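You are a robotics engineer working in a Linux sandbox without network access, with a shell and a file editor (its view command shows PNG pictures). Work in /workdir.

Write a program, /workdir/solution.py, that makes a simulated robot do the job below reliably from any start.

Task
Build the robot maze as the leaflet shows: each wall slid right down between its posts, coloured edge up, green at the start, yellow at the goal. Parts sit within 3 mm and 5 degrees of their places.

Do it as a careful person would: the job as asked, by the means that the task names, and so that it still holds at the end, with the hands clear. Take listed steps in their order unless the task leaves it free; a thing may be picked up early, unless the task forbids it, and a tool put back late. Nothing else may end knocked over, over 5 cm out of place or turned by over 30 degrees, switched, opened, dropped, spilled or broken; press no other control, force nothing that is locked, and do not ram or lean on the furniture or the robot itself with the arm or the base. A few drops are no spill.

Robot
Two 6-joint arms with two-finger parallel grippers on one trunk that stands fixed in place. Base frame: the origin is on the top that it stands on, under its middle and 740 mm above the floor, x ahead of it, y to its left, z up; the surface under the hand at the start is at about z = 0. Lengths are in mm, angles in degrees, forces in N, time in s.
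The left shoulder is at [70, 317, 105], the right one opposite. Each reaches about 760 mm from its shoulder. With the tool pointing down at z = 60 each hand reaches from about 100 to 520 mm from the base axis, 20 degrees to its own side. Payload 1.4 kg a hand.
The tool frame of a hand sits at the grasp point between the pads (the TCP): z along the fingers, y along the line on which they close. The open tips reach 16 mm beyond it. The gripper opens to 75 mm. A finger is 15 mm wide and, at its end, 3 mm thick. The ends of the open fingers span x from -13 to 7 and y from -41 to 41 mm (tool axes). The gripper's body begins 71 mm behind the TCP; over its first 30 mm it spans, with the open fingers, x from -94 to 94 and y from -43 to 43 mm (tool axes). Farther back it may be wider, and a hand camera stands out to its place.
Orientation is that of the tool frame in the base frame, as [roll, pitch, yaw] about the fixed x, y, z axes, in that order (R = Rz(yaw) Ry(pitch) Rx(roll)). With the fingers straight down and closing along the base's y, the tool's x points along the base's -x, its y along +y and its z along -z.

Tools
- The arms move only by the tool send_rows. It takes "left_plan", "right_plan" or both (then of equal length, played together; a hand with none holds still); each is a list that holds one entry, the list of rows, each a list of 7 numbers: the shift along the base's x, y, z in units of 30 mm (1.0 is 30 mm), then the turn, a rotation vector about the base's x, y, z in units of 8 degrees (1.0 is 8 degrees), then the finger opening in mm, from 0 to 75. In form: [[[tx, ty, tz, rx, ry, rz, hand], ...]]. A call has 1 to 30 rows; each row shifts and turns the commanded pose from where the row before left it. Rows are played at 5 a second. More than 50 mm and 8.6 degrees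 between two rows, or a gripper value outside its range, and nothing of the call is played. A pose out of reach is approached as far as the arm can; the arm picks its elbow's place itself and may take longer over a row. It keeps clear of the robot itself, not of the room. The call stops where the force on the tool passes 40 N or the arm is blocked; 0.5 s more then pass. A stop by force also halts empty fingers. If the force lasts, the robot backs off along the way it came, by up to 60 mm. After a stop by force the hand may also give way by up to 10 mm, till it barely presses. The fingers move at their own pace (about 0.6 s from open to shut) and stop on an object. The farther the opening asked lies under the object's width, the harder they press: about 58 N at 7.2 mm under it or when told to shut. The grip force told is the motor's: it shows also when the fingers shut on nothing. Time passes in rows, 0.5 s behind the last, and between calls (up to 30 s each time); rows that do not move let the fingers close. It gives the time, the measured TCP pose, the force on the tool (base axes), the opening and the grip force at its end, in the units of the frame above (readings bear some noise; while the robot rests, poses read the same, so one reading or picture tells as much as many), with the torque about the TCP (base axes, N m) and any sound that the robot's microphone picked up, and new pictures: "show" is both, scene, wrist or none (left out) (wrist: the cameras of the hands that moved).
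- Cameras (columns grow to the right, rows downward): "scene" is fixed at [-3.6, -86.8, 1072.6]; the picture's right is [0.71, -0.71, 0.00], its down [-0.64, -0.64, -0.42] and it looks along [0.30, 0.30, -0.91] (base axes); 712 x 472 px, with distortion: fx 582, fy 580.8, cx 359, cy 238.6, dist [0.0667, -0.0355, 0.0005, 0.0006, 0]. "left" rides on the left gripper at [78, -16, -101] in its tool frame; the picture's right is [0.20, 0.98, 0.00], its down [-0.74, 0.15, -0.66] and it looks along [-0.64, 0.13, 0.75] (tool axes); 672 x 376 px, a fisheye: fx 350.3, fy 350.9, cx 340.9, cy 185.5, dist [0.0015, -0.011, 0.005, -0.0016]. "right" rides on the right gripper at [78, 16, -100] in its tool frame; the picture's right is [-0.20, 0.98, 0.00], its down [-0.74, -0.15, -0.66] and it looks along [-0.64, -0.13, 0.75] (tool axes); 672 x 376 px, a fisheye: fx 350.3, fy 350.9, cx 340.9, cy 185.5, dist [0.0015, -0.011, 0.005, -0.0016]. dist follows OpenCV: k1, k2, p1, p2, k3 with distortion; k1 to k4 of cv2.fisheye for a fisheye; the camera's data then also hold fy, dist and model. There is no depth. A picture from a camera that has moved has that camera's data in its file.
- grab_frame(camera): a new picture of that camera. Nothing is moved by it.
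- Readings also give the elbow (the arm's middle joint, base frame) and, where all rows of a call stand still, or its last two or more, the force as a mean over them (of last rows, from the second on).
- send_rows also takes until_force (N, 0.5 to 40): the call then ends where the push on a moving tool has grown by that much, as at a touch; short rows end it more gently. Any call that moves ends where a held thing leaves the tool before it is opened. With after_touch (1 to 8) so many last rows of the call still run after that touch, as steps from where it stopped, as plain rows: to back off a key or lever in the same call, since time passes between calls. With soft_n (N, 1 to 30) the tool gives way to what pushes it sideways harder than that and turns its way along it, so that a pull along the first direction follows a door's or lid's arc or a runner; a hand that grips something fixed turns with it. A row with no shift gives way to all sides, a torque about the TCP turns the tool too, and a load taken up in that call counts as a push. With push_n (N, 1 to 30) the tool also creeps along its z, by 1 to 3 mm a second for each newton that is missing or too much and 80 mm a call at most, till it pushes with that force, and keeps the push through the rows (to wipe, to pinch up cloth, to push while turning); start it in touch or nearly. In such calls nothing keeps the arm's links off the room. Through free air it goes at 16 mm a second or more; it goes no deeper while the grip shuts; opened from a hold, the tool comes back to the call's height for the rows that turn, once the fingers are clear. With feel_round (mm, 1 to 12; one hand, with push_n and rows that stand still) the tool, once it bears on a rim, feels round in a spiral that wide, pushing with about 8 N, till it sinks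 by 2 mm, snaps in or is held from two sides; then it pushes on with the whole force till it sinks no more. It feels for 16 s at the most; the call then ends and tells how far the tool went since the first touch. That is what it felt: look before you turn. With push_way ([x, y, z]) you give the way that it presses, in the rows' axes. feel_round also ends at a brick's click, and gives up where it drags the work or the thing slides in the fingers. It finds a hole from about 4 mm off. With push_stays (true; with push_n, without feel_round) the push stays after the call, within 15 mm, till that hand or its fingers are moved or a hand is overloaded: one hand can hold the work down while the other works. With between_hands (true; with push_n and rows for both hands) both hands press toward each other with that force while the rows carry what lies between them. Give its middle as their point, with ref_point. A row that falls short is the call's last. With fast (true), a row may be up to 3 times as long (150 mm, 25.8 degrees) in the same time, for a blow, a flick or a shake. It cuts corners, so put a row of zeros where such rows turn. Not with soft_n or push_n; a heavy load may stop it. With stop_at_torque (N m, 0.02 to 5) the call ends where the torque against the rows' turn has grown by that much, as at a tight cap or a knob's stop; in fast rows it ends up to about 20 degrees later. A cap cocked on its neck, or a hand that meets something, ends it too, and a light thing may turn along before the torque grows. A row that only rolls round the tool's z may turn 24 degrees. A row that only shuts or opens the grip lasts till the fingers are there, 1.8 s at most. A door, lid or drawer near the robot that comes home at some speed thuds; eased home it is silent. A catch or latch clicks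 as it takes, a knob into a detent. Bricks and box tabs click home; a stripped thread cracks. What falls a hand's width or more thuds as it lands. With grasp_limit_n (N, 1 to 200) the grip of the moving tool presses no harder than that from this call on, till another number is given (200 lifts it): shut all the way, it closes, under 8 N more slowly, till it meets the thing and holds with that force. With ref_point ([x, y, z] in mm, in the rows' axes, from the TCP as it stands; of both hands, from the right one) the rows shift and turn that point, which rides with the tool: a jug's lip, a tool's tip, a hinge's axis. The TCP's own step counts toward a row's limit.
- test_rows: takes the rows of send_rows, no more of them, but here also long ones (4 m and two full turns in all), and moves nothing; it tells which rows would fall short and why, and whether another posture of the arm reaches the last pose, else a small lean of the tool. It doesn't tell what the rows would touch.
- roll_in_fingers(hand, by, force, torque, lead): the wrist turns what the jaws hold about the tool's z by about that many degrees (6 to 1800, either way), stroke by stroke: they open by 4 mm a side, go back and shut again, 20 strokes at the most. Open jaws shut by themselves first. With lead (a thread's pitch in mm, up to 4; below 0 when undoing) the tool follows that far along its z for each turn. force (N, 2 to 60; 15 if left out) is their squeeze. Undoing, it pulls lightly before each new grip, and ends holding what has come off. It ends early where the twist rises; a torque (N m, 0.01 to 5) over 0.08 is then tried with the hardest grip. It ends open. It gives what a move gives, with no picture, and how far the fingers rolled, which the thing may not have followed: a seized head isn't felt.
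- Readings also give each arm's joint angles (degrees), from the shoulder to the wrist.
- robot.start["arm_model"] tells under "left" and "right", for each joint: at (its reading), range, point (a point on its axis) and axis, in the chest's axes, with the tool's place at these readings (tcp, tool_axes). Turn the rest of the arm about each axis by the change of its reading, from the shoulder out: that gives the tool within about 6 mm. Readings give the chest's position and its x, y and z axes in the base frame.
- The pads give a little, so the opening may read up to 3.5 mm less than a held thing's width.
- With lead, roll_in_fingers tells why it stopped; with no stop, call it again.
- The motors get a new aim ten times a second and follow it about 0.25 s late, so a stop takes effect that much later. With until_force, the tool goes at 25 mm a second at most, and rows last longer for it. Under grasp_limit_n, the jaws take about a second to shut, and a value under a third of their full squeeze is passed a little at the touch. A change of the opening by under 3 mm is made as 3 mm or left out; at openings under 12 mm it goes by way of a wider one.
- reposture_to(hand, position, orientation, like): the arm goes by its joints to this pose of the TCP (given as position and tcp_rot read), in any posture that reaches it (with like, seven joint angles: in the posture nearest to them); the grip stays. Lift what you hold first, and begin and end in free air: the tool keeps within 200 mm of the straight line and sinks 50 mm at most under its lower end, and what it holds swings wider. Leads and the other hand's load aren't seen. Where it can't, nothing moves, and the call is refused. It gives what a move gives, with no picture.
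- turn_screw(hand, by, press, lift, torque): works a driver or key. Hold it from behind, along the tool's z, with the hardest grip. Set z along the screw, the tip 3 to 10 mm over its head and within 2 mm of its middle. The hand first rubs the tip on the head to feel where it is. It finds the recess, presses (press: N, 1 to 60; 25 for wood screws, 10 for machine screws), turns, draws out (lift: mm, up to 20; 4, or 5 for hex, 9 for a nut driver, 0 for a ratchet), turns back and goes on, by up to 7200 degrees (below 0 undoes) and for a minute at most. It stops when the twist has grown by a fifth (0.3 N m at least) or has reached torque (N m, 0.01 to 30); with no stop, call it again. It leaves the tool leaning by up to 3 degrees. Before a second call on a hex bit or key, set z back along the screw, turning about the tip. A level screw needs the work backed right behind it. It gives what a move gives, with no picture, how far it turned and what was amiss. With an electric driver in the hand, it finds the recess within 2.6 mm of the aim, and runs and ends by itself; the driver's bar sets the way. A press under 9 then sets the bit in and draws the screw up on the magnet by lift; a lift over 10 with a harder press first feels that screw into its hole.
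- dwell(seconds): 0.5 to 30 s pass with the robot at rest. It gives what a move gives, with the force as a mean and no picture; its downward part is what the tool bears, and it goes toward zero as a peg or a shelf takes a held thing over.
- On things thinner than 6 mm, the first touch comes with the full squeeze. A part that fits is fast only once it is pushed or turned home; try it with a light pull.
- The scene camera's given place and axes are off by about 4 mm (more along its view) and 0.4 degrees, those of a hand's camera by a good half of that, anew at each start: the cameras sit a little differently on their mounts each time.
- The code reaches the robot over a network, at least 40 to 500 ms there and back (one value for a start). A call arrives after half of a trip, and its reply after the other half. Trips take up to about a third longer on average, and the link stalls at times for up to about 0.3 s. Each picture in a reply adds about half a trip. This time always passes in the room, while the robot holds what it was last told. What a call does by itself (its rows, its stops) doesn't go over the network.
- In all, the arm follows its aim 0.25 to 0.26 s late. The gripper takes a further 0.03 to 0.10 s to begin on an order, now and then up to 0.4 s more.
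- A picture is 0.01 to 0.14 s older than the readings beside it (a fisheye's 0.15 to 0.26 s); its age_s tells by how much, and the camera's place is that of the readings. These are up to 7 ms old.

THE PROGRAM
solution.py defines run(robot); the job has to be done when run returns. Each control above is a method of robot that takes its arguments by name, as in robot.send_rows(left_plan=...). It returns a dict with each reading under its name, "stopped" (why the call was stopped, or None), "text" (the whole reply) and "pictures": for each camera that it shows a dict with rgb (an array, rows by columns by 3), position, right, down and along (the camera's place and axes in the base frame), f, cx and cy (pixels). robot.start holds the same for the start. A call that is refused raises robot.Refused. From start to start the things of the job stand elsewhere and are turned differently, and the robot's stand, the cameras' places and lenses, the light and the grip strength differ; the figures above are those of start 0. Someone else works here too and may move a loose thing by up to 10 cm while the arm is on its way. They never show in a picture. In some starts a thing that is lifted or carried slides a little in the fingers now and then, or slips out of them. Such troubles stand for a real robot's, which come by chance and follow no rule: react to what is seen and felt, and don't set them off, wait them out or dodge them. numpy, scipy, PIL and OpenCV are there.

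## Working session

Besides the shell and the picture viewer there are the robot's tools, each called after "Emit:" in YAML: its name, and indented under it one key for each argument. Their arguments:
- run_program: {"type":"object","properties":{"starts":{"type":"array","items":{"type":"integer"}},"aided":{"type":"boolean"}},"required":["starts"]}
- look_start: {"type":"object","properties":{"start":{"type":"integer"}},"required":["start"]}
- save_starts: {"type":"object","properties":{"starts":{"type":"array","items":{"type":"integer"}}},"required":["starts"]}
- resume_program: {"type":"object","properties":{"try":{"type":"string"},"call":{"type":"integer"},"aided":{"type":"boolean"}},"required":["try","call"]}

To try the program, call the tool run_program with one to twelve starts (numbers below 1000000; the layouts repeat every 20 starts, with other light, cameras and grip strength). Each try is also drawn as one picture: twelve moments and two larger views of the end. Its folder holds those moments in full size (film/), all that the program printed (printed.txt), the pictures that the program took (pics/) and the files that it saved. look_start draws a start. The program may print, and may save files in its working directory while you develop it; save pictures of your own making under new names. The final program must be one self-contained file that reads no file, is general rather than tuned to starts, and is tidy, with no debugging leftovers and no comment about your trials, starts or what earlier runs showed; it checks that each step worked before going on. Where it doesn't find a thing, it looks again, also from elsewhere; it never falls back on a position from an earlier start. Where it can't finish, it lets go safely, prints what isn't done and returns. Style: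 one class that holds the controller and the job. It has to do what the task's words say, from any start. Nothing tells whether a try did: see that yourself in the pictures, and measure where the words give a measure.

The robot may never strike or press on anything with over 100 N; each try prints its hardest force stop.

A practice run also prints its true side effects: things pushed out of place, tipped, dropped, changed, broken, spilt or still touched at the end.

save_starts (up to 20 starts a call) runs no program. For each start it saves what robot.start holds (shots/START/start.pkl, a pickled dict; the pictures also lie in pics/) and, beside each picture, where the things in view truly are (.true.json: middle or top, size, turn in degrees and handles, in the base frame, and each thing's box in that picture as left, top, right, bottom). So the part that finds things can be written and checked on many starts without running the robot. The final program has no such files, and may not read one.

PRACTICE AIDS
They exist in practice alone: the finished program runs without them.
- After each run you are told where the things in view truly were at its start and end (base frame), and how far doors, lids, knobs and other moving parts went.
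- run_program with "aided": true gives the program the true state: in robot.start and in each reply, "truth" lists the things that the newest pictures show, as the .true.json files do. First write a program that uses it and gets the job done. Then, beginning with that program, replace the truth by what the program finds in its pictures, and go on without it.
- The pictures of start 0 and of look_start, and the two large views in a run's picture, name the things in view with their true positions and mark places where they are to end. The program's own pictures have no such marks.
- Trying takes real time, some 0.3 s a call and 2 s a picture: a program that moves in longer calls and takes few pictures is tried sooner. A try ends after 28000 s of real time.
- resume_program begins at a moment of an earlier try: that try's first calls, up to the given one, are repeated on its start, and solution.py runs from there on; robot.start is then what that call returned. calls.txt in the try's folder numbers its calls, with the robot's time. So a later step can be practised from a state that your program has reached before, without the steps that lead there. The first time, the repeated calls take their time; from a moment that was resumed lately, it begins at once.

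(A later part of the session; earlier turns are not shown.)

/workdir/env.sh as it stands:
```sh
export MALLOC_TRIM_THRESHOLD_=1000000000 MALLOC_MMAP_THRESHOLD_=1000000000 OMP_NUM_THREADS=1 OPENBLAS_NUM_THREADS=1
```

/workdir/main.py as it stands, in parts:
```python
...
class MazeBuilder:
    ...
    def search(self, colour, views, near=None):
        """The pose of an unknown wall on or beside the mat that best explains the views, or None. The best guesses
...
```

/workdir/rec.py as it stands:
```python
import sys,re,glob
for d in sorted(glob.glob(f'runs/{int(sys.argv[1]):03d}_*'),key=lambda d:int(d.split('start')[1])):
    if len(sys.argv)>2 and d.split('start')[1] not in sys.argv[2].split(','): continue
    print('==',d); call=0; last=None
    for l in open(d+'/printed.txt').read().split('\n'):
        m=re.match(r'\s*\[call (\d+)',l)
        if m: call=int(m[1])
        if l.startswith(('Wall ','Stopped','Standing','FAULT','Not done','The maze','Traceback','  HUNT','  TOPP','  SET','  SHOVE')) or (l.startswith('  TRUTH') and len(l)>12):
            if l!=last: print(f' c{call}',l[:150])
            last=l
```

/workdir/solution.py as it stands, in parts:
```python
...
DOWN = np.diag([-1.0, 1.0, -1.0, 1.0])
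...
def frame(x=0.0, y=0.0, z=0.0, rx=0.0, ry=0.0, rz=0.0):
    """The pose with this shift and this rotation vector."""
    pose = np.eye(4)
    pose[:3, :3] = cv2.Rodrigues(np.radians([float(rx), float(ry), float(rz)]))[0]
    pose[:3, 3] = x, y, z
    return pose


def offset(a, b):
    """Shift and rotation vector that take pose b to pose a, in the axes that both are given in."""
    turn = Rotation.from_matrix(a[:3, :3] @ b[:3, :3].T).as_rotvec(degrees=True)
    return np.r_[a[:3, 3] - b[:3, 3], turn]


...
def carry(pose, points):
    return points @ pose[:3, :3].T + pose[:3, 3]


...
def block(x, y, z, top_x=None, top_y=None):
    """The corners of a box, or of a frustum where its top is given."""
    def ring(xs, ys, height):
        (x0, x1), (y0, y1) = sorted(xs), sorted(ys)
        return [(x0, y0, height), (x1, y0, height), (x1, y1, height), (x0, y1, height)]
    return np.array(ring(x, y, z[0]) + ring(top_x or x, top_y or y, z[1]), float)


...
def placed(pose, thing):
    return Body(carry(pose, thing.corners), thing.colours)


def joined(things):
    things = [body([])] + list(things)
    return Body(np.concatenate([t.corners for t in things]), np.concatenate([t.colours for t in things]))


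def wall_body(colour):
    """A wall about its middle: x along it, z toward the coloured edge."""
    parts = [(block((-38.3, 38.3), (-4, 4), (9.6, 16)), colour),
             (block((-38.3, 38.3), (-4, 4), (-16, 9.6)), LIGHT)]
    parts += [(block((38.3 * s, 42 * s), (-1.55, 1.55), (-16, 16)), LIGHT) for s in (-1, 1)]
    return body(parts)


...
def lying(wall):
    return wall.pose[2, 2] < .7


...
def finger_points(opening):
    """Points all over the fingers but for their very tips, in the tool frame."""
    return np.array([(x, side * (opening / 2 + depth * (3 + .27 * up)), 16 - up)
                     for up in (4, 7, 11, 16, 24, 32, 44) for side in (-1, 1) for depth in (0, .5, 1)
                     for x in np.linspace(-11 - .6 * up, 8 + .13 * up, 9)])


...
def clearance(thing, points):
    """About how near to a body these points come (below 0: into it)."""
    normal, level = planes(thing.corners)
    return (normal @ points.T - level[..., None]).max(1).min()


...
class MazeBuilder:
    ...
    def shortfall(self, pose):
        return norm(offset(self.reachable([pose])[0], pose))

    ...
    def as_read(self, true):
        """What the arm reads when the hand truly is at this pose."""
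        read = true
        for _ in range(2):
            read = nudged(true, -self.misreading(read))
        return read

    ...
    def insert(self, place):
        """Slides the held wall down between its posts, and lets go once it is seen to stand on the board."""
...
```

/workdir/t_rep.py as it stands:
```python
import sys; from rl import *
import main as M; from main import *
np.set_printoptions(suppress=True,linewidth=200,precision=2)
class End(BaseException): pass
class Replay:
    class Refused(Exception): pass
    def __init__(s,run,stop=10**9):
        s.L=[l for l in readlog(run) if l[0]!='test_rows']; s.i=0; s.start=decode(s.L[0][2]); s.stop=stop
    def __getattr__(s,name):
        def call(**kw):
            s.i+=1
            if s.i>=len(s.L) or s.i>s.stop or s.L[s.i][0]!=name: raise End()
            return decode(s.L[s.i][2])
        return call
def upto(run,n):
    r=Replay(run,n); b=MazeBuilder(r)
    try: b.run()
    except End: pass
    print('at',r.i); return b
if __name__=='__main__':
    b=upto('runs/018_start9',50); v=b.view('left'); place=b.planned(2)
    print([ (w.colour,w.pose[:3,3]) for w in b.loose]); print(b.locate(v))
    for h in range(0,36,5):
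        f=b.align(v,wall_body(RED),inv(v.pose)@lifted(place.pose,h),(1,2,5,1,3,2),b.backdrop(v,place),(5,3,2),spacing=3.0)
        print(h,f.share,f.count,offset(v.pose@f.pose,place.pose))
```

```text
                                                                                                                                                                                                                                                                                                                                                                                                                                                                                                                                                                                                                                                                                                                                                                                                                                                                                                                                                                                                                                                                                                                                                                                                                                                                                                                                                                                                                                                                                                                                                                                                                                                                                                                                                                                                                                                                                                                                                                                                                                                                                                                                                                                                                                                                                      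                                                                                                                                                                                                                                                                                             
real 229 cpu 20

start 52: the program ran to its end; ended at 398 s after 170 calls; force stops 0; side effects: none; picture: runs/021_start52/film.png
truly, at the start (base frame, mm): red-topped wall middle [238.0, 506.0, 23.0], turned -90.0 degrees; red-topped wall middle [284.0, 54.0, 23.0], turned -90.0 degrees; red-topped wall middle [330.0, 506.0, 23.0], turned -90.0 degrees; red-topped wall middle [376.0, 54.0, 23.0], turned -90.0 degrees; yellow-topped wall middle [284.0, 506.0, 23.0], turned -90.0 degrees; green-topped wall middle [330.0, 54.0, 23.0], turned -90.0 degrees; red-topped wall middle [376.0, 506.0, 23.0], turned -90.0 degrees; red-topped wall middle [422.0, 506.0, 23.0], turned -90.0 degrees; red-topped wall middle [238.0, 54.0, 23.0], turned -90.0 degrees; red-topped wall middle [422.0, 54.0, 23.0], turned -90.0 degrees; red scrap tray middle [315.0, -185.0, 13.0], turned -90.0 degrees; new servo middle [275.0, -470.0, 24.0], turned -82.0 degrees; leaflet middle [587.0, -450.0, 133.0], turned -90.0 degrees; burnt servo middle [405.0, -565.0, 24.0], turned -102.0 degrees; scanner head middle [284.0, -565.0, 19.0], turned -75.0 degrees
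truly, at the end (base frame, mm): red-topped wall middle [240.0, 280.0, 28.0], turned 90.0 degrees; red-topped wall middle [285.0, 145.0, 28.0], turned 0.0 degrees; red-topped wall middle [285.0, 325.0, 28.0], turned -180.0 degrees; red-topped wall middle [375.0, 235.0, 28.0], turned 0.0 degrees; yellow-topped wall middle [420.0, 190.0, 28.0], turned 90.0 degrees; green-topped wall middle [285.0, 415.0, 28.0], turned 0.0 degrees; red-topped wall middle [375.0, 415.0, 28.0], turned -180.0 degrees; red-topped wall middle [420.0, 370.0, 28.0], turned -90.0 degrees; red-topped wall middle [240.0, 189.0, 28.0], turned -90.0 degrees; red-topped wall middle [420.0, 280.0, 28.0], turned -90.0 degrees; red scrap tray middle [315.0, -185.0, 13.0], turned -90.0 degrees; new servo middle [275.0, -470.0, 24.0], turned -82.0 degrees; leaflet middle [587.0, -450.0, 133.0], turned -90.0 degrees; burnt servo middle [405.0, -565.0, 24.0], turned -102.0 degrees; scanner head middle [284.0, -565.0, 19.0], turned -75.0 degrees
                                                                                                                                                                                                                                                                                                                                                                                                                                                                                                                                                                                                                                                                                                                                                                                                                                                                                                                                                                                                                                                                                                                                                                                                                                                                                                                                                                                                                                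                                                                                                                                                                                                                                                                                                                                                                                                                                                                                                                                                                                                                                                                                                                                                                                                                                                                                                                                                                                                                                                                                                                                                   
real 275 cpu 25

start 53: the program ran to its end; ended at 425 s after 177 calls; force stops 0; side effects: none; picture: runs/021_start53/film.png
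truly, at the start (base frame, mm): red-topped wall middle [206.0, 510.0, 23.0], turned 96.0 degrees; red-topped wall middle [234.0, 54.0, 23.0], turned -90.0 degrees; red-topped wall middle [280.0, 506.0, 23.0], turned -90.0 degrees; red-topped wall middle [326.0, 54.0, 23.0], turned -90.0 degrees; yellow-topped wall middle [234.0, 506.0, 23.0], turned -90.0 degrees; green-topped wall middle [280.0, 54.0, 23.0], turned -90.0 degrees; red-topped wall middle [326.0, 506.0, 23.0], turned -90.0 degrees; red-topped wall middle [372.0, 506.0, 23.0], turned -90.0 degrees; red-topped wall middle [188.0, 54.0, 23.0], turned -90.0 degrees; red-topped wall middle [372.0, 54.0, 23.0], turned -90.0 degrees; leaflet middle [537.0, -450.0, 133.0], turned -90.0 degrees; red scrap tray middle [265.0, -185.0, 13.0], turned -90.0 degrees; new servo middle [225.0, -470.0, 24.0], turned -82.0 degrees; burnt servo middle [355.0, -565.0, 24.0], turned -102.0 degrees; scanner head middle [234.0, -565.0, 19.0], turned -75.0 degrees
truly, at the end (base frame, mm): red-topped wall middle [190.0, 190.0, 28.0], turned -90.0 degrees; red-topped wall middle [235.0, 145.0, 28.0], turned 0.0 degrees; red-topped wall middle [235.0, 325.0, 28.0], turned -180.0 degrees; red-topped wall middle [325.0, 235.0, 28.0], turned 0.0 degrees; yellow-topped wall middle [370.0, 190.0, 28.0], turned 90.0 degrees; green-topped wall middle [235.0, 415.0, 28.0], turned 1.0 degrees; red-topped wall middle [325.0, 415.0, 28.0], turned -179.0 degrees; red-topped wall middle [370.0, 370.0, 28.0], turned -90.0 degrees; red-topped wall middle [190.0, 280.0, 28.0], turned -90.0 degrees; red-topped wall middle [370.0, 280.0, 28.0], turned -90.0 degrees; leaflet middle [537.0, -450.0, 133.0], turned -90.0 degrees; red scrap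 tray middle [265.0, -185.0, 13.0], turned -90.0 degrees; new servo middle [225.0, -470.0, 24.0], turned -82.0 degrees; burnt servo middle [355.0, -565.0, 24.0], turned -102.0 degrees; scanner head middle [234.0, -565.0, 19.0], turned -75.0 degrees
                                                                                                                                                                                                                                                                                                                                                                                                                                                                                                                                                                                                                                                                                                                                                                                                                                                                                                                                                                                                                                                                                                                                                                                                                                                                                                                                                                                                                                                                                                                                                                                                                                                                                                                                                                                                                                                                                                                                                                                                                                                                                                                                                                                                                                       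                                                                                                                                                                                                                                                                                                                                            
real 280 cpu 25

start 54: the program ran to its end; ended at 369 s after 162 calls; force stops 0; side effects: none; picture: runs/021_start54/film.png
truly, at the start (base frame, mm): red-topped wall middle [188.0, 506.0, 23.0], turned -90.0 degrees; red-topped wall middle [234.0, 54.0, 23.0], turned -90.0 degrees; red-topped wall middle [280.0, 506.0, 23.0], turned -90.0 degrees; red-topped wall middle [326.0, 54.0, 23.0], turned -90.0 degrees; yellow-topped wall middle [234.0, 506.0, 23.0], turned -90.0 degrees; green-topped wall middle [280.0, 54.0, 23.0], turned -90.0 degrees; red-topped wall middle [326.0, 506.0, 23.0], turned -90.0 degrees; red-topped wall middle [372.0, 506.0, 23.0], turned -90.0 degrees; red-topped wall middle [188.0, 54.0, 23.0], turned -90.0 degrees; red-topped wall middle [372.0, 54.0, 23.0], turned -90.0 degrees; leaflet middle [537.0, -450.0, 133.0], turned -90.0 degrees; red scrap tray middle [265.0, -185.0, 13.0], turned -90.0 degrees; new servo middle [225.0, -470.0, 24.0], turned -82.0 degrees; burnt servo middle [355.0, -565.0, 24.0], turned -102.0 degrees; scanner head middle [234.0, -565.0, 19.0], turned -75.0 degrees
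truly, at the end (base frame, mm): red-topped wall middle [190.0, 280.0, 28.0], turned 90.0 degrees; red-topped wall middle [235.0, 145.0, 28.0], turned 0.0 degrees; red-topped wall middle [235.0, 325.0, 28.0], turned -180.0 degrees; red-topped wall middle [325.0, 235.0, 28.0], turned 0.0 degrees; yellow-topped wall middle [370.0, 190.0, 28.0], turned 90.0 degrees; green-topped wall middle [235.0, 415.0, 28.0], turned 0.0 degrees; red-topped wall middle [325.0, 415.0, 28.0], turned -180.0 degrees; red-topped wall middle [370.0, 370.0, 28.0], turned -90.0 degrees; red-topped wall middle [190.0, 190.0, 28.0], turned -89.0 degrees; red-topped wall middle [370.0, 280.0, 28.0], turned -90.0 degrees; leaflet middle [537.0, -450.0, 133.0], turned -90.0 degrees; red scrap tray middle [265.0, -185.0, 13.0], turned -90.0 degrees; new servo middle [225.0, -470.0, 24.0], turned -82.0 degrees; burnt servo middle [355.0, -565.0, 24.0], turned -102.0 degrees; scanner head middle [234.0, -565.0, 19.0], turned -75.0 degrees
                                                                                                                                                                                                                                                                                                                                                                                                                                                                                                                                                                                                                                                                                                                                                                                                                                                                                                                                                                                                                                                                                                                                                                                                                                                                                                                                                                                                                                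                                                                                                                                                                                                                                                                                                                                                                                                                                                                                                                                                                                                                                                                                                                                                                                                                                                                                                                                                                                                                                                                                                                                                   
real 253 cpu 23

start 55: the program ran to its end; ended at 380 s after 164 calls; force stops 0; side effects: none; picture: runs/021_start55/film.png
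truly, at the start (base frame, mm): red-topped wall middle [238.0, 506.0, 23.0], turned -90.0 degrees; red-topped wall middle [284.0, 54.0, 23.0], turned -90.0 degrees; red-topped wall middle [330.0, 506.0, 23.0], turned -90.0 degrees; red-topped wall middle [376.0, 54.0, 23.0], turned -90.0 degrees; yellow-topped wall middle [284.0, 506.0, 23.0], turned -90.0 degrees; green-topped wall middle [330.0, 54.0, 23.0], turned -90.0 degrees; red-topped wall middle [376.0, 506.0, 23.0], turned -90.0 degrees; red-topped wall middle [422.0, 506.0, 23.0], turned -90.0 degrees; red-topped wall middle [238.0, 54.0, 23.0], turned -90.0 degrees; red-topped wall middle [422.0, 54.0, 23.0], turned -90.0 degrees; red scrap tray middle [315.0, -185.0, 13.0], turned -90.0 degrees; new servo middle [275.0, -470.0, 24.0], turned -82.0 degrees; leaflet middle [587.0, -450.0, 133.0], turned -90.0 degrees; burnt servo middle [405.0, -565.0, 24.0], turned -102.0 degrees; scanner head middle [284.0, -565.0, 19.0], turned -75.0 degrees
truly, at the end (base frame, mm): red-topped wall middle [240.0, 280.0, 28.0], turned 90.0 degrees; red-topped wall middle [285.0, 145.0, 28.0], turned 0.0 degrees; red-topped wall middle [285.0, 325.0, 28.0], turned -180.0 degrees; red-topped wall middle [375.0, 235.0, 28.0], turned 0.0 degrees; yellow-topped wall middle [420.0, 190.0, 28.0], turned 90.0 degrees; green-topped wall middle [285.0, 415.0, 28.0], turned 0.0 degrees; red-topped wall middle [375.0, 415.0, 28.0], turned -180.0 degrees; red-topped wall middle [420.0, 370.0, 28.0], turned -90.0 degrees; red-topped wall middle [240.0, 190.0, 28.0], turned -90.0 degrees; red-topped wall middle [420.0, 280.0, 28.0], turned -90.0 degrees; red scrap tray middle [315.0, -185.0, 13.0], turned -90.0 degrees; new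 servo middle [275.0, -470.0, 24.0], turned -82.0 degrees; leaflet middle [587.0, -450.0, 133.0], turned -90.0 degrees; burnt servo middle [405.0, -565.0, 24.0], turned -102.0 degrees; scanner head middle [284.0, -565.0, 19.0], turned -75.0 degrees
                                                                                                                                                                                                                                                                                                                                                                                                                                                                                                                                                                                                                                                                                                                                                                                                                                                                                                                                                                                                                                                                                                                                                                                                                                                                                                                                                                                                                                                                                                                                                                                                                                                                                                                                                                                                                                                                                                                                                                                                                                                                                                                                                                                                                                       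                                                                                                                                                                                                                                                                                                                                            
real 257 cpu 23

start 56: the program ran to its end; ended at 380 s after 161 calls; force stops 0; side effects: none; picture: runs/021_start56/film.png
truly, at the start (base frame, mm): red-topped wall middle [238.0, 506.0, 23.0], turned -90.0 degrees; red-topped wall middle [284.0, 54.0, 23.0], turned -90.0 degrees; red-topped wall middle [330.0, 506.0, 23.0], turned -90.0 degrees; red-topped wall middle [376.0, 54.0, 23.0], turned -90.0 degrees; yellow-topped wall middle [284.0, 506.0, 23.0], turned -90.0 degrees; green-topped wall middle [330.0, 54.0, 23.0], turned -90.0 degrees; red-topped wall middle [376.0, 506.0, 23.0], turned -90.0 degrees; red-topped wall middle [422.0, 506.0, 23.0], turned -90.0 degrees; red-topped wall middle [238.0, 54.0, 23.0], turned -90.0 degrees; red-topped wall middle [406.0, 29.0, 23.0], turned 90.0 degrees; red scrap tray middle [315.0, -185.0, 13.0], turned -90.0 degrees; new servo middle [275.0, -470.0, 24.0], turned -82.0 degrees; leaflet middle [587.0, -450.0, 133.0], turned -90.0 degrees; burnt servo middle [405.0, -565.0, 24.0], turned -102.0 degrees; scanner head middle [284.0, -565.0, 19.0], turned -75.0 degrees
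truly, at the end (base frame, mm): red-topped wall middle [285.0, 325.0, 28.0], turned -180.0 degrees; red-topped wall middle [285.0, 145.0, 28.0], turned 0.0 degrees; red-topped wall middle [375.0, 415.0, 28.0], turned -179.0 degrees; red-topped wall middle [375.0, 235.0, 28.0], turned 0.0 degrees; yellow-topped wall middle [420.0, 190.0, 28.0], turned 90.0 degrees; green-topped wall middle [285.0, 415.0, 28.0], turned 0.0 degrees; red-topped wall middle [420.0, 370.0, 28.0], turned -90.0 degrees; red-topped wall middle [420.0, 280.0, 28.0], turned 91.0 degrees; red-topped wall middle [240.0, 280.0, 28.0], turned -90.0 degrees; red-topped wall middle [240.0, 190.0, 28.0], turned 90.0 degrees; red scrap tray middle [315.0, -185.0, 13.0], turned -90.0 degrees; new servo middle [275.0, -470.0, 24.0], turned -82.0 degrees; leaflet middle [587.0, -450.0, 133.0], turned -90.0 degrees; burnt servo middle [405.0, -565.0, 24.0], turned -102.0 degrees; scanner head middle [284.0, -565.0, 19.0], turned -75.0 degrees
                                                                                                                                                                                                                                                                                                                                                                                                                                                                                                                                                                                                                                                                                                                                                                                                                                                                                                                                                                                                                                                                                                                                                                                                                                                                                                                                                                                                                                 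                                                                                                                                                                                                                                                                                                                                                                                                                                                                                                                                                                                                                                                                                                                                                                                                                                                                                                                                                                                                                                                                                                                                                  
real 253 cpu 23

start 57: the program ran to its end; ended at 372 s after 160 calls; force stops 0; side effects: none; picture: runs/021_start57/film.png
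truly, at the start (base frame, mm): red-topped wall middle [238.0, 506.0, 23.0], turned -90.0 degrees; red-topped wall middle [284.0, 54.0, 23.0], turned -90.0 degrees; red-topped wall middle [330.0, 506.0, 23.0], turned -90.0 degrees; red-topped wall middle [376.0, 54.0, 23.0], turned -90.0 degrees; yellow-topped wall middle [284.0, 506.0, 23.0], turned -90.0 degrees; green-topped wall middle [330.0, 54.0, 23.0], turned -90.0 degrees; red-topped wall middle [376.0, 506.0, 23.0], turned -90.0 degrees; red-topped wall middle [422.0, 506.0, 23.0], turned -90.0 degrees; red-topped wall middle [238.0, 54.0, 23.0], turned -90.0 degrees; red-topped wall middle [422.0, 54.0, 23.0], turned -90.0 degrees; red scrap tray middle [315.0, -185.0, 13.0], turned -90.0 degrees; new servo middle [275.0, -470.0, 24.0], turned -82.0 degrees; leaflet middle [587.0, -450.0, 133.0], turned -90.0 degrees; burnt servo middle [405.0, -565.0, 24.0], turned -102.0 degrees; scanner head middle [284.0, -565.0, 19.0], turned -75.0 degrees
truly, at the end (base frame, mm): red-topped wall middle [240.0, 190.0, 28.0], turned 90.0 degrees; red-topped wall middle [285.0, 145.0, 28.0], turned 0.0 degrees; red-topped wall middle [285.0, 325.0, 28.0], turned -180.0 degrees; red-topped wall middle [375.0, 235.0, 28.0], turned 0.0 degrees; yellow-topped wall middle [420.0, 190.0, 28.0], turned 90.0 degrees; green-topped wall middle [285.0, 415.0, 28.0], turned 0.0 degrees; red-topped wall middle [375.0, 415.0, 28.0], turned -180.0 degrees; red-topped wall middle [420.0, 370.0, 28.0], turned -90.0 degrees; red-topped wall middle [240.0, 280.0, 28.0], turned -90.0 degrees; red-topped wall middle [420.0, 280.0, 28.0], turned -90.0 degrees; red scrap tray middle [315.0, -185.0, 13.0], turned -90.0 degrees; new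 servo middle [275.0, -470.0, 24.0], turned -82.0 degrees; leaflet middle [587.0, -450.0, 133.0], turned -90.0 degrees; burnt servo middle [405.0, -565.0, 24.0], turned -102.0 degrees; scanner head middle [284.0, -565.0, 19.0], turned -75.0 degrees
                                                                                                                                                                                                                                                                                                                                                                                                                                                                                                                                                                                                                                                                                                                                                                                                                                                                                                                                                                                                                                                                                                                                                                                                                                                                                                                                                                                                                                                                                                                                                                                                                                                                                                                                                                                                                                                                                                                                                                                                                                                                                                                                                                                                                                       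                                                                                                                                                                                                                                                                                                                                            
real 245 cpu 22

start 58: the program ran to its end; ended at 417 s after 161 calls; force stops 0; side effects: none; picture: runs/021_start58/film.png
truly, at the start (base frame, mm): red-topped wall middle [238.0, 506.0, 23.0], turned -90.0 degrees; red-topped wall middle [284.0, 54.0, 23.0], turned -90.0 degrees; red-topped wall middle [330.0, 506.0, 23.0], turned -90.0 degrees; red-topped wall middle [376.0, 54.0, 23.0], turned -90.0 degrees; yellow-topped wall middle [284.0, 506.0, 23.0], turned -90.0 degrees; green-topped wall middle [330.0, 54.0, 23.0], turned -90.0 degrees; red-topped wall middle [376.0, 506.0, 23.0], turned -90.0 degrees; red-topped wall middle [422.0, 506.0, 23.0], turned -90.0 degrees; red-topped wall middle [238.0, 54.0, 23.0], turned -90.0 degrees; red-topped wall middle [422.0, 54.0, 23.0], turned -90.0 degrees; red scrap tray middle [315.0, -185.0, 13.0], turned -90.0 degrees; new servo middle [275.0, -470.0, 24.0], turned -82.0 degrees; leaflet middle [587.0, -450.0, 133.0], turned -90.0 degrees; burnt servo middle [405.0, -565.0, 24.0], turned -102.0 degrees; scanner head middle [284.0, -565.0, 19.0], turned -75.0 degrees
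truly, at the end (base frame, mm): red-topped wall middle [240.0, 280.0, 28.0], turned 90.0 degrees; red-topped wall middle [285.0, 145.0, 28.0], turned 0.0 degrees; red-topped wall middle [285.0, 325.0, 28.0], turned -180.0 degrees; red-topped wall middle [375.0, 235.0, 28.0], turned 0.0 degrees; yellow-topped wall middle [420.0, 190.0, 28.0], turned 90.0 degrees; green-topped wall middle [285.0, 415.0, 28.0], turned 0.0 degrees; red-topped wall middle [375.0, 415.0, 28.0], turned -180.0 degrees; red-topped wall middle [420.0, 370.0, 28.0], turned -90.0 degrees; red-topped wall middle [240.0, 190.0, 28.0], turned -90.0 degrees; red-topped wall middle [420.0, 280.0, 28.0], turned -89.0 degrees; red scrap tray middle [315.0, -185.0, 13.0], turned -90.0 degrees; new servo middle [275.0, -470.0, 24.0], turned -82.0 degrees; leaflet middle [587.0, -450.0, 133.0], turned -90.0 degrees; burnt servo middle [405.0, -565.0, 24.0], turned -102.0 degrees; scanner head middle [284.0, -565.0, 19.0], turned -75.0 degrees; leaflet middle [585.0, 322.0, 133.0], turned -91.0 degrees
                                                                                                                                                                                                                                                                                                                                                                                                                                                                                                                                                                                                                                                                                                                                                                                                                                                                                                                                                                                                                                                                                                                                                                                                                                                                                                                                                                    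                                                                                                                                                                                                                                                                                                                                                                                                                                                                                                                                                                                                                                                                                                                                                                                                                                                                                                                                                                                                                                                                                                                                                                                                               
real 259 cpu 22

start 59: the program ran to its end; ended at 376 s after 160 calls; force stops 0; side effects: none; picture: runs/021_start59/film.png
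truly, at the start (base frame, mm): red-topped wall middle [238.0, 506.0, 23.0], turned -90.0 degrees; red-topped wall middle [284.0, 54.0, 23.0], turned -90.0 degrees; red-topped wall middle [330.0, 506.0, 23.0], turned -90.0 degrees; red-topped wall middle [376.0, 54.0, 23.0], turned -90.0 degrees; yellow-topped wall middle [284.0, 506.0, 23.0], turned -90.0 degrees; green-topped wall middle [330.0, 54.0, 23.0], turned -90.0 degrees; red-topped wall middle [376.0, 506.0, 23.0], turned -90.0 degrees; red-topped wall middle [422.0, 506.0, 23.0], turned -90.0 degrees; red-topped wall middle [238.0, 54.0, 23.0], turned -90.0 degrees; red-topped wall middle [422.0, 54.0, 23.0], turned -90.0 degrees; red scrap tray middle [315.0, -185.0, 13.0], turned -90.0 degrees; new servo middle [275.0, -470.0, 24.0], turned -82.0 degrees; leaflet middle [587.0, -450.0, 133.0], turned -90.0 degrees; burnt servo middle [405.0, -565.0, 24.0], turned -102.0 degrees; scanner head middle [284.0, -565.0, 19.0], turned -75.0 degrees
truly, at the end (base frame, mm): red-topped wall middle [240.0, 280.0, 28.0], turned 90.0 degrees; red-topped wall middle [285.0, 145.0, 28.0], turned 0.0 degrees; red-topped wall middle [285.0, 325.0, 28.0], turned -180.0 degrees; red-topped wall middle [375.0, 235.0, 28.0], turned 0.0 degrees; yellow-topped wall middle [420.0, 190.0, 28.0], turned 90.0 degrees; green-topped wall middle [285.0, 415.0, 28.0], turned 1.0 degrees; red-topped wall middle [375.0, 415.0, 28.0], turned -180.0 degrees; red-topped wall middle [420.0, 370.0, 28.0], turned -90.0 degrees; red-topped wall middle [240.0, 190.0, 28.0], turned -90.0 degrees; red-topped wall middle [420.0, 280.0, 28.0], turned -90.0 degrees; red scrap tray middle [315.0, -185.0, 13.0], turned -90.0 degrees; new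 servo middle [275.0, -470.0, 24.0], turned -82.0 degrees; leaflet middle [587.0, -450.0, 133.0], turned -90.0 degrees; burnt servo middle [405.0, -565.0, 24.0], turned -102.0 degrees; scanner head middle [284.0, -565.0, 19.0], turned -75.0 degrees; leaflet middle [594.0, 344.0, 133.0], turned -88.0 degrees
                                                                                                                                                                                                                                                                                                                                                                                                                                                                                                                                                                                                                                                                                                                                                                                                                                                                                                                                                                                                                                                                                                                                                                                                                                                                                                                                                                                                                                                                                                                                                                                                                                                                                                                                                                                                                                                                                                                                                                                                                                                                                                                                                                           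                                                                                                                                                                                                                                                                                                                                                                                                        
real 253 cpu 23

start 45: the program ran to its end; ended at 395 s after 161 calls; force stops 0; side effects: none; picture: runs/021_start45/film.png
truly, at the start (base frame, mm): red-topped wall middle [238.0, 506.0, 23.0], turned -90.0 degrees; red-topped wall middle [284.0, 54.0, 23.0], turned -90.0 degrees; red-topped wall middle [330.0, 506.0, 23.0], turned -90.0 degrees; red-topped wall middle [376.0, 54.0, 23.0], turned -90.0 degrees; yellow-topped wall middle [284.0, 506.0, 23.0], turned -90.0 degrees; green-topped wall middle [330.0, 54.0, 23.0], turned -90.0 degrees; red-topped wall middle [376.0, 506.0, 23.0], turned -90.0 degrees; red-topped wall middle [422.0, 506.0, 23.0], turned -90.0 degrees; red-topped wall middle [238.0, 54.0, 23.0], turned -90.0 degrees; red-topped wall middle [422.0, 54.0, 23.0], turned -90.0 degrees; red scrap tray middle [315.0, -185.0, 13.0], turned -90.0 degrees; new servo middle [275.0, -470.0, 24.0], turned -82.0 degrees; leaflet middle [587.0, -450.0, 133.0], turned -90.0 degrees; burnt servo middle [405.0, -565.0, 24.0], turned -102.0 degrees; scanner head middle [284.0, -565.0, 19.0], turned -75.0 degrees
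truly, at the end (base frame, mm): red-topped wall middle [240.0, 280.0, 28.0], turned 90.0 degrees; red-topped wall middle [285.0, 145.0, 28.0], turned 0.0 degrees; red-topped wall middle [285.0, 325.0, 28.0], turned -180.0 degrees; red-topped wall middle [375.0, 235.0, 28.0], turned 0.0 degrees; yellow-topped wall middle [420.0, 190.0, 28.0], turned 90.0 degrees; green-topped wall middle [285.0, 415.0, 28.0], turned 0.0 degrees; red-topped wall middle [375.0, 415.0, 28.0], turned -180.0 degrees; red-topped wall middle [420.0, 370.0, 28.0], turned -90.0 degrees; red-topped wall middle [240.0, 190.0, 28.0], turned -90.0 degrees; red-topped wall middle [420.0, 280.0, 28.0], turned -90.0 degrees; red scrap tray middle [315.0, -185.0, 13.0], turned -90.0 degrees; new servo middle [275.0, -470.0, 24.0], turned -82.0 degrees; leaflet middle [587.0, -450.0, 133.0], turned -90.0 degrees; burnt servo middle [405.0, -565.0, 24.0], turned -102.0 degrees; scanner head middle [284.0, -565.0, 19.0], turned -75.0 degrees
                                                                                                                                                                                                                                                                                                                                                                                                                                                                                                                                                                                                                                                                                                                                                                                                                                                                                                                                                                                                                                                                                                                                                                                                                                                                                                                                                                                                                                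                                                                                                                                                                                                                                                                                                                                                                                                                                                                                                                                                                                                                                                                                                                                                                                                                                                                                                                                                                                                                                                                                                                                                   
real 259 cpu 23
```

```bash
cd /workdir && source env.sh && cp main.py main_v6.py && python rec.py 21 | grep -v "maze is built"
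```

```text
== runs/021_start45
== runs/021_start49
== runs/021_start50
== runs/021_start51
== runs/021_start52
== runs/021_start53
 c111 Wall 7: the wall did not enter its grooves.
== runs/021_start54
== runs/021_start55
 c121 Wall 8: the wall did not enter its grooves.
== runs/021_start56
== runs/021_start57
== runs/021_start58
== runs/021_start59
```

```bash
cd /workdir && grep -h "^Wall " runs/00[6-9]_*/printed.txt runs/014_*/printed.txt runs/021_*/printed.txt | sed 's/Wall [0-9]*: //' | cut -c1-80 | sort | uniq -c | sort -rn; grep -l "no longer" runs/*/printed.txt; grep -h "moved" runs/00[7-9]_*/printed.txt runs/014_*/printed.txt runs/021_*/printed.txt | sed 's/.*moved //' | awk '{print int($1)}' | sort -n | uniq -c
```

```text
     12 the wall did not go right down.
     12 the board or the held wall could not be made out.
      8 the wall did not enter its grooves.
      2 no standing green wall was found.
      1 the wall is no longer where it was.
      1 the board could not be made out.
      1 stopped in row 14 (left hand): the held thing left the tool; the commanded pose 
runs/009_start24/printed.txt
runs/010_start1/printed.txt
runs/010_start13/printed.txt
runs/010_start4/printed.txt
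runs/011_start1/printed.txt
runs/011_start13/printed.txt
runs/011_start7/printed.txt
runs/012_start13/printed.txt
runs/012_start4/printed.txt
runs/013_start4/printed.txt
runs/019_start21/printed.txt
     93 0
    130 1
     58 2
     22 3
     15 4
     20 5
      7 6
      5 7
      6 8
      3 9
      2 11
      1 12
```

```bash
cd /workdir && grep -B8 -A14 "no longer" runs/009_start24/printed.txt | cut -c1-220; echo ======; grep -B12 -A14 "no longer" runs/019_start21/printed.txt | cut -c1-250
```

```text
  gauge [-0.11 -0.04 20.93  0.61  0.49  0.14] [0.4, 0.2, 1.3]
   [call 17 send_rows t=49.3]
  held [-0.28  0.25 14.23  1.36  0.03  0.08] 0.87 98 True
  gauge [-0.68  0.11  0.38  1.62  1.52  0.36] [1.3, 0.3, 5.8]
   [call 20 send_rows t=53.8]
  in place left [0.65 0.47 0.49 0.87 1.86 0.78] 0.98
wall 1 t 53.8 {}
   [call 21 send_rows t=59.3]
Wall 2: the wall is no longer where it was.
   [call 24 send_rows t=67.1]
   [call 25 grab_frame t=None]
  board [329.6 284.   12.   -0.    0.   -0.1] [np.float64(0.99), np.float64(0.99)]
  walls [('r', 421, 59, 89), ('r', 422, 510, 90), ('r', 375, 58, 90), ('r', 376, 509, 90), ('r', 330, 509, 90), ('r', 283, 59, 90), ('r', 238, 59, 89), ('r', 240, 510, 91), ('g', 329, 59, 89)]
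   [call 26 send_rows t=73.8]
  in place left None 0.05
   [call 27 send_rows t=78.6]
  pick red [421.4  56.   21.    0.   -0.   90. ] moved 2.9 room 43
   [call 28 send_rows t=81.5]
  refit [420.1  58.   20.5   0.1   0.1 -90. ] 0.86 139
   [call 32 send_rows t=87.6]
  held [ 1.14  0.27 13.14 -0.04 -1.    0.56] 0.88 103 True
  grip 7.1 51.4
   [call 33 send_rows t=92.2]
======
  walls [('r', 427, 511, 90), ('r', 429, 60, 90), ('r', 383, 59, 90), ('r', 292, 59, 90), ('r', 246, 59, 90), ('g', 337, 60, 90)]
  edge_grip yellow [491.2 228.1   7.7] yaw -85 tilt 90 pitch -0 None
   [call 27 send_rows t=99.2]
   [call 28 grab_frame t=None]
  TRUTH [('y', [484.0, 223.0, 6.0], 95.0, 85)]
  TRUTH [('y', [484.0, 223.0, 6.0], 95.0, 85)]
  walls [('r', 427, 511, 90), ('r', 381, 510, 90), ('r', 335, 510, 90), ('r', 244, 509, 90), ('r', 384, 57, 90), ('r', 292, 59, 90), ('r', 246, 59, 90), ('g', 338, 60, 90)]
  edge_grip yellow [491.2 228.1   7.7] yaw -85 tilt 90 pitch -0 None
Wall 1: no yellow wall was found that can be taken.
wall 1 t 99.2 {}
   [call 29 send_rows t=105.2]
  refit red [575.6 358.   21.8] yaw 156 tilt 0 pitch 0 0.0 0
Wall 2: the wall is no longer where it was.
   [call 32 send_rows t=113.9]
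   [call 33 grab_frame t=None]
  board [336.5 284.5  12.   -0.    0.    0.3] [np.float64(0.98), np.float64(0.98)]
  TRUTH [('y', [484.0, 223.0, 6.0], 95.0, 85)]
  search yellow ['scene'] yellow [486.5 223.7  24. ] yaw -80 tilt 122 pitch -14
   [call 34 send_rows t=122.0]
   [call 35 send_rows t=126.9]
  search yellow ['left', 'left'] yellow [488.5 226.2  17.7] yaw -82 tilt 101 pitch -8
  refit yellow [490.2 229.8  10.5] yaw -84 tilt 90 pitch -0 0.98 114
  refit yellow [491.1 228.1   7.9] yaw -84 tilt 90 pitch -0 1.0 119
  refit yellow [487.9 232.   17.8] yaw -81 tilt 99 pitch -7 1.0 108
  refit yellow [491.6 228.7   8.4] yaw -83 tilt 98 pitch -3 0.97 99
  HUNT yellow scene yellow [491.1 228.1   7.9] yaw -84 tilt 90 pitch -0
  walls [('r', 427, 511, 90), ('r', 381, 510, 90), ('r', 335, 510, 90), ('r', 244, 509, 91), ('r', 430, 60, 90), ('r', 383, 59, 90), ('r', 292, 59, 90), ('r', 246, 59, 90), ('g', 337, 60, 90)]
```

```bash
cd /workdir && for r in 021_start53 019_start20 021_start56; do echo $r; grep -m2 "walls" runs/$r/printed.txt | cut -c1-260; grep "pick" runs/$r/printed.txt | cut -c1-100; done; ls runs/021_start53; cat runs/021_start53/calls.txt | head -5
```

```text
021_start53
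  walls [('r', 363, 509, 90), ('r', 317, 510, 90), ('r', 271, 510, 90), ('r', 197, 514, 96), ('r', 364, 58, 90), ('r', 318, 58, 90), ('r', 226, 58, 90), ('r', 180, 58, 90), ('g', 272, 58, 90), ('y', 225, 512, 90)]
  walls []
  pick yellow [222.7 511.5  23.5  -0.   -0.   90. ] moved 2.8 room 19
  pick red [364.9  56.9  21.5   0.   -0.   90.1] moved 1.7 room 43
  pick red [361.5 510.6  24.    0.   -0.   90.1] moved 0.8 room 43
  pick red [316.8 511.   22.7   0.   -0.   90. ] moved 2.0 room 42
  pick green [272.2  55.9  22.7   0.   -0.   90. ] moved 3.0 room 42
  pick red [271.  511.5  22.1   0.   -0.   90.1] moved 5.3 room 68
  pick red [318.6  56.8  22.9   0.   -0.   90.1] moved 0.2 room 88
  pick red [225.8  55.7  24.7  -0.    0.   90. ] moved 1.9 room 43
  pick red [179.2  58.5  23.4  -0.    0.   90. ] moved 3.1 room 100
  pick red [197.5 515.3  23.3  -0.   -0.   96.3] moved 0.8 room 100
019_start20
  walls [('r', 428, 63, 90), ('r', 427, 518, 90), ('r', 382, 64, 90), ('r', 400, 490, 98), ('r', 335, 518, 90), ('r', 290, 64, 90), ('r', 244, 63, 90), ('g', 336, 63, 90)]
  walls [('r', 428, 63, 90), ('r', 427, 518, 90), ('r', 382, 64, 90), ('r', 400, 490, 98), ('r', 290, 63, 90), ('r', 244, 63, 90), ('g', 336, 63, 90)]
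  pick yellow [288.  518.2  22.   -0.   -0.   90.3] moved 1.4 room 42
  pick yellow [295.5 239.9  25.    0.    0.   90.3] moved 8.0 room 34
  pick red [426.4 517.9  22.2   0.   -0.   90.1] moved 1.2 room 25
  pick red [400.  483.8  23.1  -0.   -0.1  97.9] moved 2.9 room 59
  pick red [334.6 517.1  23.5   0.   -0.   90.1] moved 0.3 room 88
  pick green [335.8  63.6  23.6  -0.    0.   90.2] moved 0.8 room 42
  pick red [241.8 519.2  21.7  -0.    0.   90.2] moved 1.9 room 100
  pick red [297.1 240.4  28.2   0.4   0.4  89.8] moved 8.7 room 32
  pick red [381.9  64.2  24.   -0.    0.   90.3] moved 0.5 room 42
  pick red [289.2  63.4  23.8  -0.    0.   90.1] moved 0.6 room 42
  pick red [244.6  63.3  23.3  -0.    0.   90.4] moved 1.8 room 100
  pick red [428.8  62.9  20.7   0.   -0.   90.2] moved 1.7 room 100
021_start56
  walls [('r', 423, 504, 90), ('r', 378, 505, 90), ('r', 331, 504, 89), ('r', 240, 505, 90), ('r', 376, 54, 90), ('r', 405, 28, 90), ('r', 284, 54, 90), ('r', 238, 54, 90), ('g', 330, 54, 90), ('y', 287, 507, 91)]
  walls []
  pick yellow [288.3 506.2  23.1  -0.   -0.   89.9] moved 1.7 room 42
  pick red [425.5 505.2  22.7   0.   -0.   89.9] moved 0.8 room 42
  pick red [377.6 506.2  23.7   0.   -0.   89.9] moved 7.0 room 42
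  pick red [332.  508.   23.6   0.    0.   89.7] moved 9.0 room 88
  pick green [331.1  52.5  22.4   0.   -0.   89.7] moved 1.9 room 42
  pick red [239.7 508.   23.    0.   -0.   89.9] moved 0.9 room 100
  pick red [377.4  52.5  21.8   0.   -0.   89.9] moved 8.8 room 25
  pick red [284.7  52.3  23.5  -0.    0.   89.8] moved 1.5 room 42
  pick red [239.1  53.4  22.5  -0.   -0.   89.9] moved 1.9 room 100
  pick red [408.   28.5  23.1  -0.   -0.   90. ] moved 1.6 room 100
calls.txt
film
film.png
log.pkl
pics
printed.txt
solution.py
1 5.4 s send_rows
2 9.4 s send_rows
3 13.8 s send_rows
4 20.4 s send_rows
5 23.3 s send_rows
```

```bash
cd /workdir && python - <<'E'
import glob,re,numpy as np
seen={}
for d in sorted(glob.glob('runs/*')):
    try: t=open(d+'/printed.txt').read()
    except: continue
    m=re.search(r'  board \[([^\]]*)\]',t); w=re.search(r'  walls (\[.*\])',t)
    if not m or not w: continue
    try: b=np.array(m[1].split(),float); W=eval(w[1])
    except: continue
    odd=[]
    for c,x,y,a in W:
        dx,dy=x-b[0],y-b[1]
        if abs(abs(dy)-226)>6 or abs((dx+23)%46-23)>5 or abs(abs(a)-90)>3: odd.append((c,round(dx),round(dy),a))
    seen.setdefault(int(d.split('start')[1]),[]).append(odd)
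for k in sorted(seen):
    if any(seen[k]): print(k,k%20,seen[k])
print(sorted(seen))
E
```

```text
0 0 [[('r', 65, 192, 98)], [('r', 65, 192, 98)]]
13 13 [[('r', -73, 232, 97)], [('r', -73, 232, 97)], [('r', -73, 232, 97)], [('r', -73, 232, 97)]]
16 16 [[('r', 77, -252, 90)]]
20 0 [[('r', 65, 199, 98)]]
33 13 [[('r', -75, 227, 97)]]
36 16 [[('r', 76, -249, 90)]]
40 0 [[('r', 66, 193, 98)]]
44 4 [[('r', -92, 217, 90)]]
53 13 [[('r', -74, 230, 96)]]
56 16 [[('r', 73, -253, 90)]]
[0, 1, 2, 3, 4, 5, 6, 7, 8, 9, 10, 11, 12, 13, 14, 15, 16, 17, 18, 19, 20, 21, 22, 24, 26, 27, 28, 29, 31, 32, 33, 34, 35, 36, 37, 38, 39, 40, 41, 42, 43, 44, 45, 46, 47, 48, 49, 50, 51, 52, 53, 54, 55, 56, 57, 58, 59]
```

```bash
cd /workdir && cat faults1.py; grep -n "sure" main.py
```

```text
# ---- faults put in on purpose, to exercise the recovery code
_S = dict(index=-1, done=set(), boards=0, fails=0)
def _once(key):
    if key in _S['done']: return False
    _S['done'].add(key); print('FAULT', key); return True
_fb = MazeBuilder.find_board
def _find_board(s, view):
    _S['boards'] += 1
    return _fb(s, view)
MazeBuilder.find_board = _find_board
def _shift(s, colour_index, pose):
    old = list(s.loose)
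    s.pick(s.approach(s.choose(s.planned(colour_index))))
    pose = s.facing(pose, inv(s.held.pose))
    s.taken_from = s.as_read(pose @ inv(s.held.pose)) @ s.held.pose
    s.put_back(); s.withdraw(); s.loose = old
_b2 = MazeBuilder.build
def _build2(s, index, **k):
    _S['index'] = index
    rng = np.random.default_rng(int(abs(s.robot.start['left_position'][0]) * 10))
    if index == 1 and _once('wall moved to the table'):
        _shift(s, 1, s.board @ frame(rng.uniform(-90, 80), -335, 4, rz=rng.uniform(-90, 90)))
    if index == 4 and _once('green moved to the mat or board'):
        _shift(s, 4, s.board @ frame(-45, -90, 16, rz=rng.choice([45, -45])))
    if index == 2 and _once('wall moved toward the robot'):
        _shift(s, 2, s.board @ frame(-175, rng.choice([-225, 225]), 4, rz=rng.uniform(-90, 90)))
    if index == 7 and _once('board belief shifted'):
        move = s.board @ frame(25, -30, rz=8) @ inv(s.board)
        s.board = move @ s.board
        for w in s.built.values(): w.pose = move @ w.pose
    return _b2(s, index, **k)
MazeBuilder.build = _build2
def _drop(s):
    s.play([s.aim] * 2, 14); s.play([s.aim] * 4, 0, 'wrist')
_rise = MazeBuilder.rise
def _rise2(s, by, **o):
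    if _S['index'] == 6 and s.held and by == 45 and _once('drop at lift'):
        _rise(s, 28); _drop(s); return _rise(s, 17, **o)
    return _rise(s, by, **o)
MazeBuilder.rise = _rise2
_lu = MazeBuilder.line_up
def _line_up(s, slot):
    if _S['index'] == 5 and _S['fails'] < 0:
        _S['fails'] += 1; print('FAULT line up'); s.settle(s.as_read(lifted(slot, 60) @ inv(s.held.pose))); raise RuntimeError('made-up')
    hand = _lu(s, slot)
    if _S['index'] == 3 and _once('drop over slot'): _drop(s)
    if False:
        s.settle(nudged(s.aim, np.r_[slot[:3, 0] * 3, 0, 0, 0])); _drop(s)
    return hand
MazeBuilder.line_up = _line_up
5:as the scene camera gives it; the hand camera measures the hand against the board in that frame.
106:def wall_at(colour, pose, sure=False):
107:    return SimpleNamespace(colour=colour, pose=pose, sure=sure)
697:        so it is not sure until it shows at the same place from two sides."""
701:            wall.sure = ((inv(self.board) @ wall.pose)[0, 3] < 120
702:                         or any(w.sure or norm(w.eye - wall.eye) > 80 for w in self.loose if apart(w, wall) < 14))
707:        """Measures a loose wall anew in a hand view, keeping it level if it is; gives the share of its outline that
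737:        """Measures by its two ends how the wall sits in the fingers; gives that pose, or None."""
750:        wall.sure = wall.sure and norm(shift, axis=1).max(initial=0) < 1.5
751:        if best.share < .8 or not (best.whole or wall.sure):
763:        wall.sure = wall.sure or best.whole
857:        """Measures the hand against the board from three places."""
866:        """A wall that a view shows and that is not known of, however it lies, measured from two sides; or None."""
878:        free = wall_at(colour, pose, sure=True)
879:        level = wall_at(colour, levelled(free), sure=True)
887:        known = [*self.built.values(), *(w for w in self.loose if w.sure), *filter(None, [self.held])]
949:            return (wall.colour == place.colour and wall.sure and tries(wall) < 5
1062:        spots = [wall_at(wall.colour, self.board @ frame(x, y, WALL_HEIGHT / 2, rz=90), sure=True) for x, y in FREE_SPOTS]
1082:            wall = spot if upright else wall_at(wall.colour, laid, sure=True)
1160:            self.held.sure = False
```

```bash
cd /workdir && source env.sh && cat > tmp/t2.py <<'E'
import sys,time; sys.path.insert(0,'/workdir')
import importlib.util
from t_rep import *
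import t_rep
run,n=sys.argv[1],int(sys.argv[2])
src=open(run+'/solution.py').read().split('# ---- development wrapper')[0]
ns={}; exec(src,ns); t_rep.MazeBuilder=ns['MazeBuilder']
b=upto(run,n)
b.__class__=M.MazeBuilder
wall=[w for w in b.loose if lying(w)][0]
self=b
print(offset(inv(b.board)@wall.pose,np.eye(4)))
walls = [placed(w.pose, wall_body(w.colour)) for w in [*self.loose, *self.built.values()] if w is not wall]
others = joined([placed(self.board, self.board_shape), placed(self.board, self.racks_shape), *walls])
fingers, housing = finger_points(self.EDGE_OPENING), block((-94, 94), (-43, 43), (-101, -71))
tipped = np.degrees(np.arctan2(wall.pose[2, 1], wall.pose[2, 2]))
square = 90 * np.sign(tipped)
for skew, along, turn in product((0, (tipped - square) / 2, tipped-square), (-30,-15,0,15,30), (0, 180)):
    grip = frame(x=along, rx=-square - skew) @ frame(z=10, rz=turn) @ DOWN
    hand = wall.pose @ grip
    room = clearance(others, carry(hand @ frame(z=-2), fingers))
    x, _, z = carry(inv(self.board) @ hand, housing).T
    print(round(skew),along,turn,round(room,1),round(max(x-z/2)),round(b.shortfall(b.as_read(hand@frame(z=-55))),1),round(b.shortfall(b.as_read(hand@frame(z=-38))),1))
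E
python tmp/t2.py runs/019_start17 39 | tail -32
```

```text
at 40
[121.14  79.63  -0.52  83.97  85.76  60.2 ]
0 -30 0 -0.8 166 16.7 14.0
0 -30 180 -0.9 166 16.4 13.7
0 -15 0 -0.6 165 16.9 14.2
0 -15 180 -0.6 165 16.2 13.5
0 0 0 -0.3 164 17.2 14.5
0 0 180 -0.4 164 16.1 13.4
0 15 0 0.0 164 17.5 14.8
0 15 180 -0.1 164 16.0 13.3
0 30 0 0.3 163 17.8 15.1
0 30 180 0.2 163 15.9 13.2
10 -30 0 0.6 148 5.6 3.1
10 -30 180 0.7 148 5.2 2.7
10 -15 0 0.7 147 5.8 3.3
10 -15 180 0.6 147 5.1 2.6
10 0 0 3.0 147 6.0 3.5
10 0 180 0.8 147 5.0 2.5
10 15 0 3.2 146 6.3 3.8
10 15 180 3.1 146 4.9 2.4
10 30 0 -0.2 145 6.7 4.2
10 30 180 3.4 145 4.9 2.4
21 -30 0 -1.2 129 0.0 0.0
21 -30 180 -1.8 129 0.0 0.0
21 -15 0 -1.0 129 0.0 0.0
21 -15 180 -1.1 129 0.0 0.0
21 0 0 -0.7 128 0.0 0.0
21 0 180 -0.8 128 0.0 0.0
21 15 0 -0.4 127 0.0 0.0
21 15 180 -0.5 127 0.0 0.0
21 30 0 -1.3 127 0.0 0.0
21 30 180 -0.2 127 0.0 0.0
```

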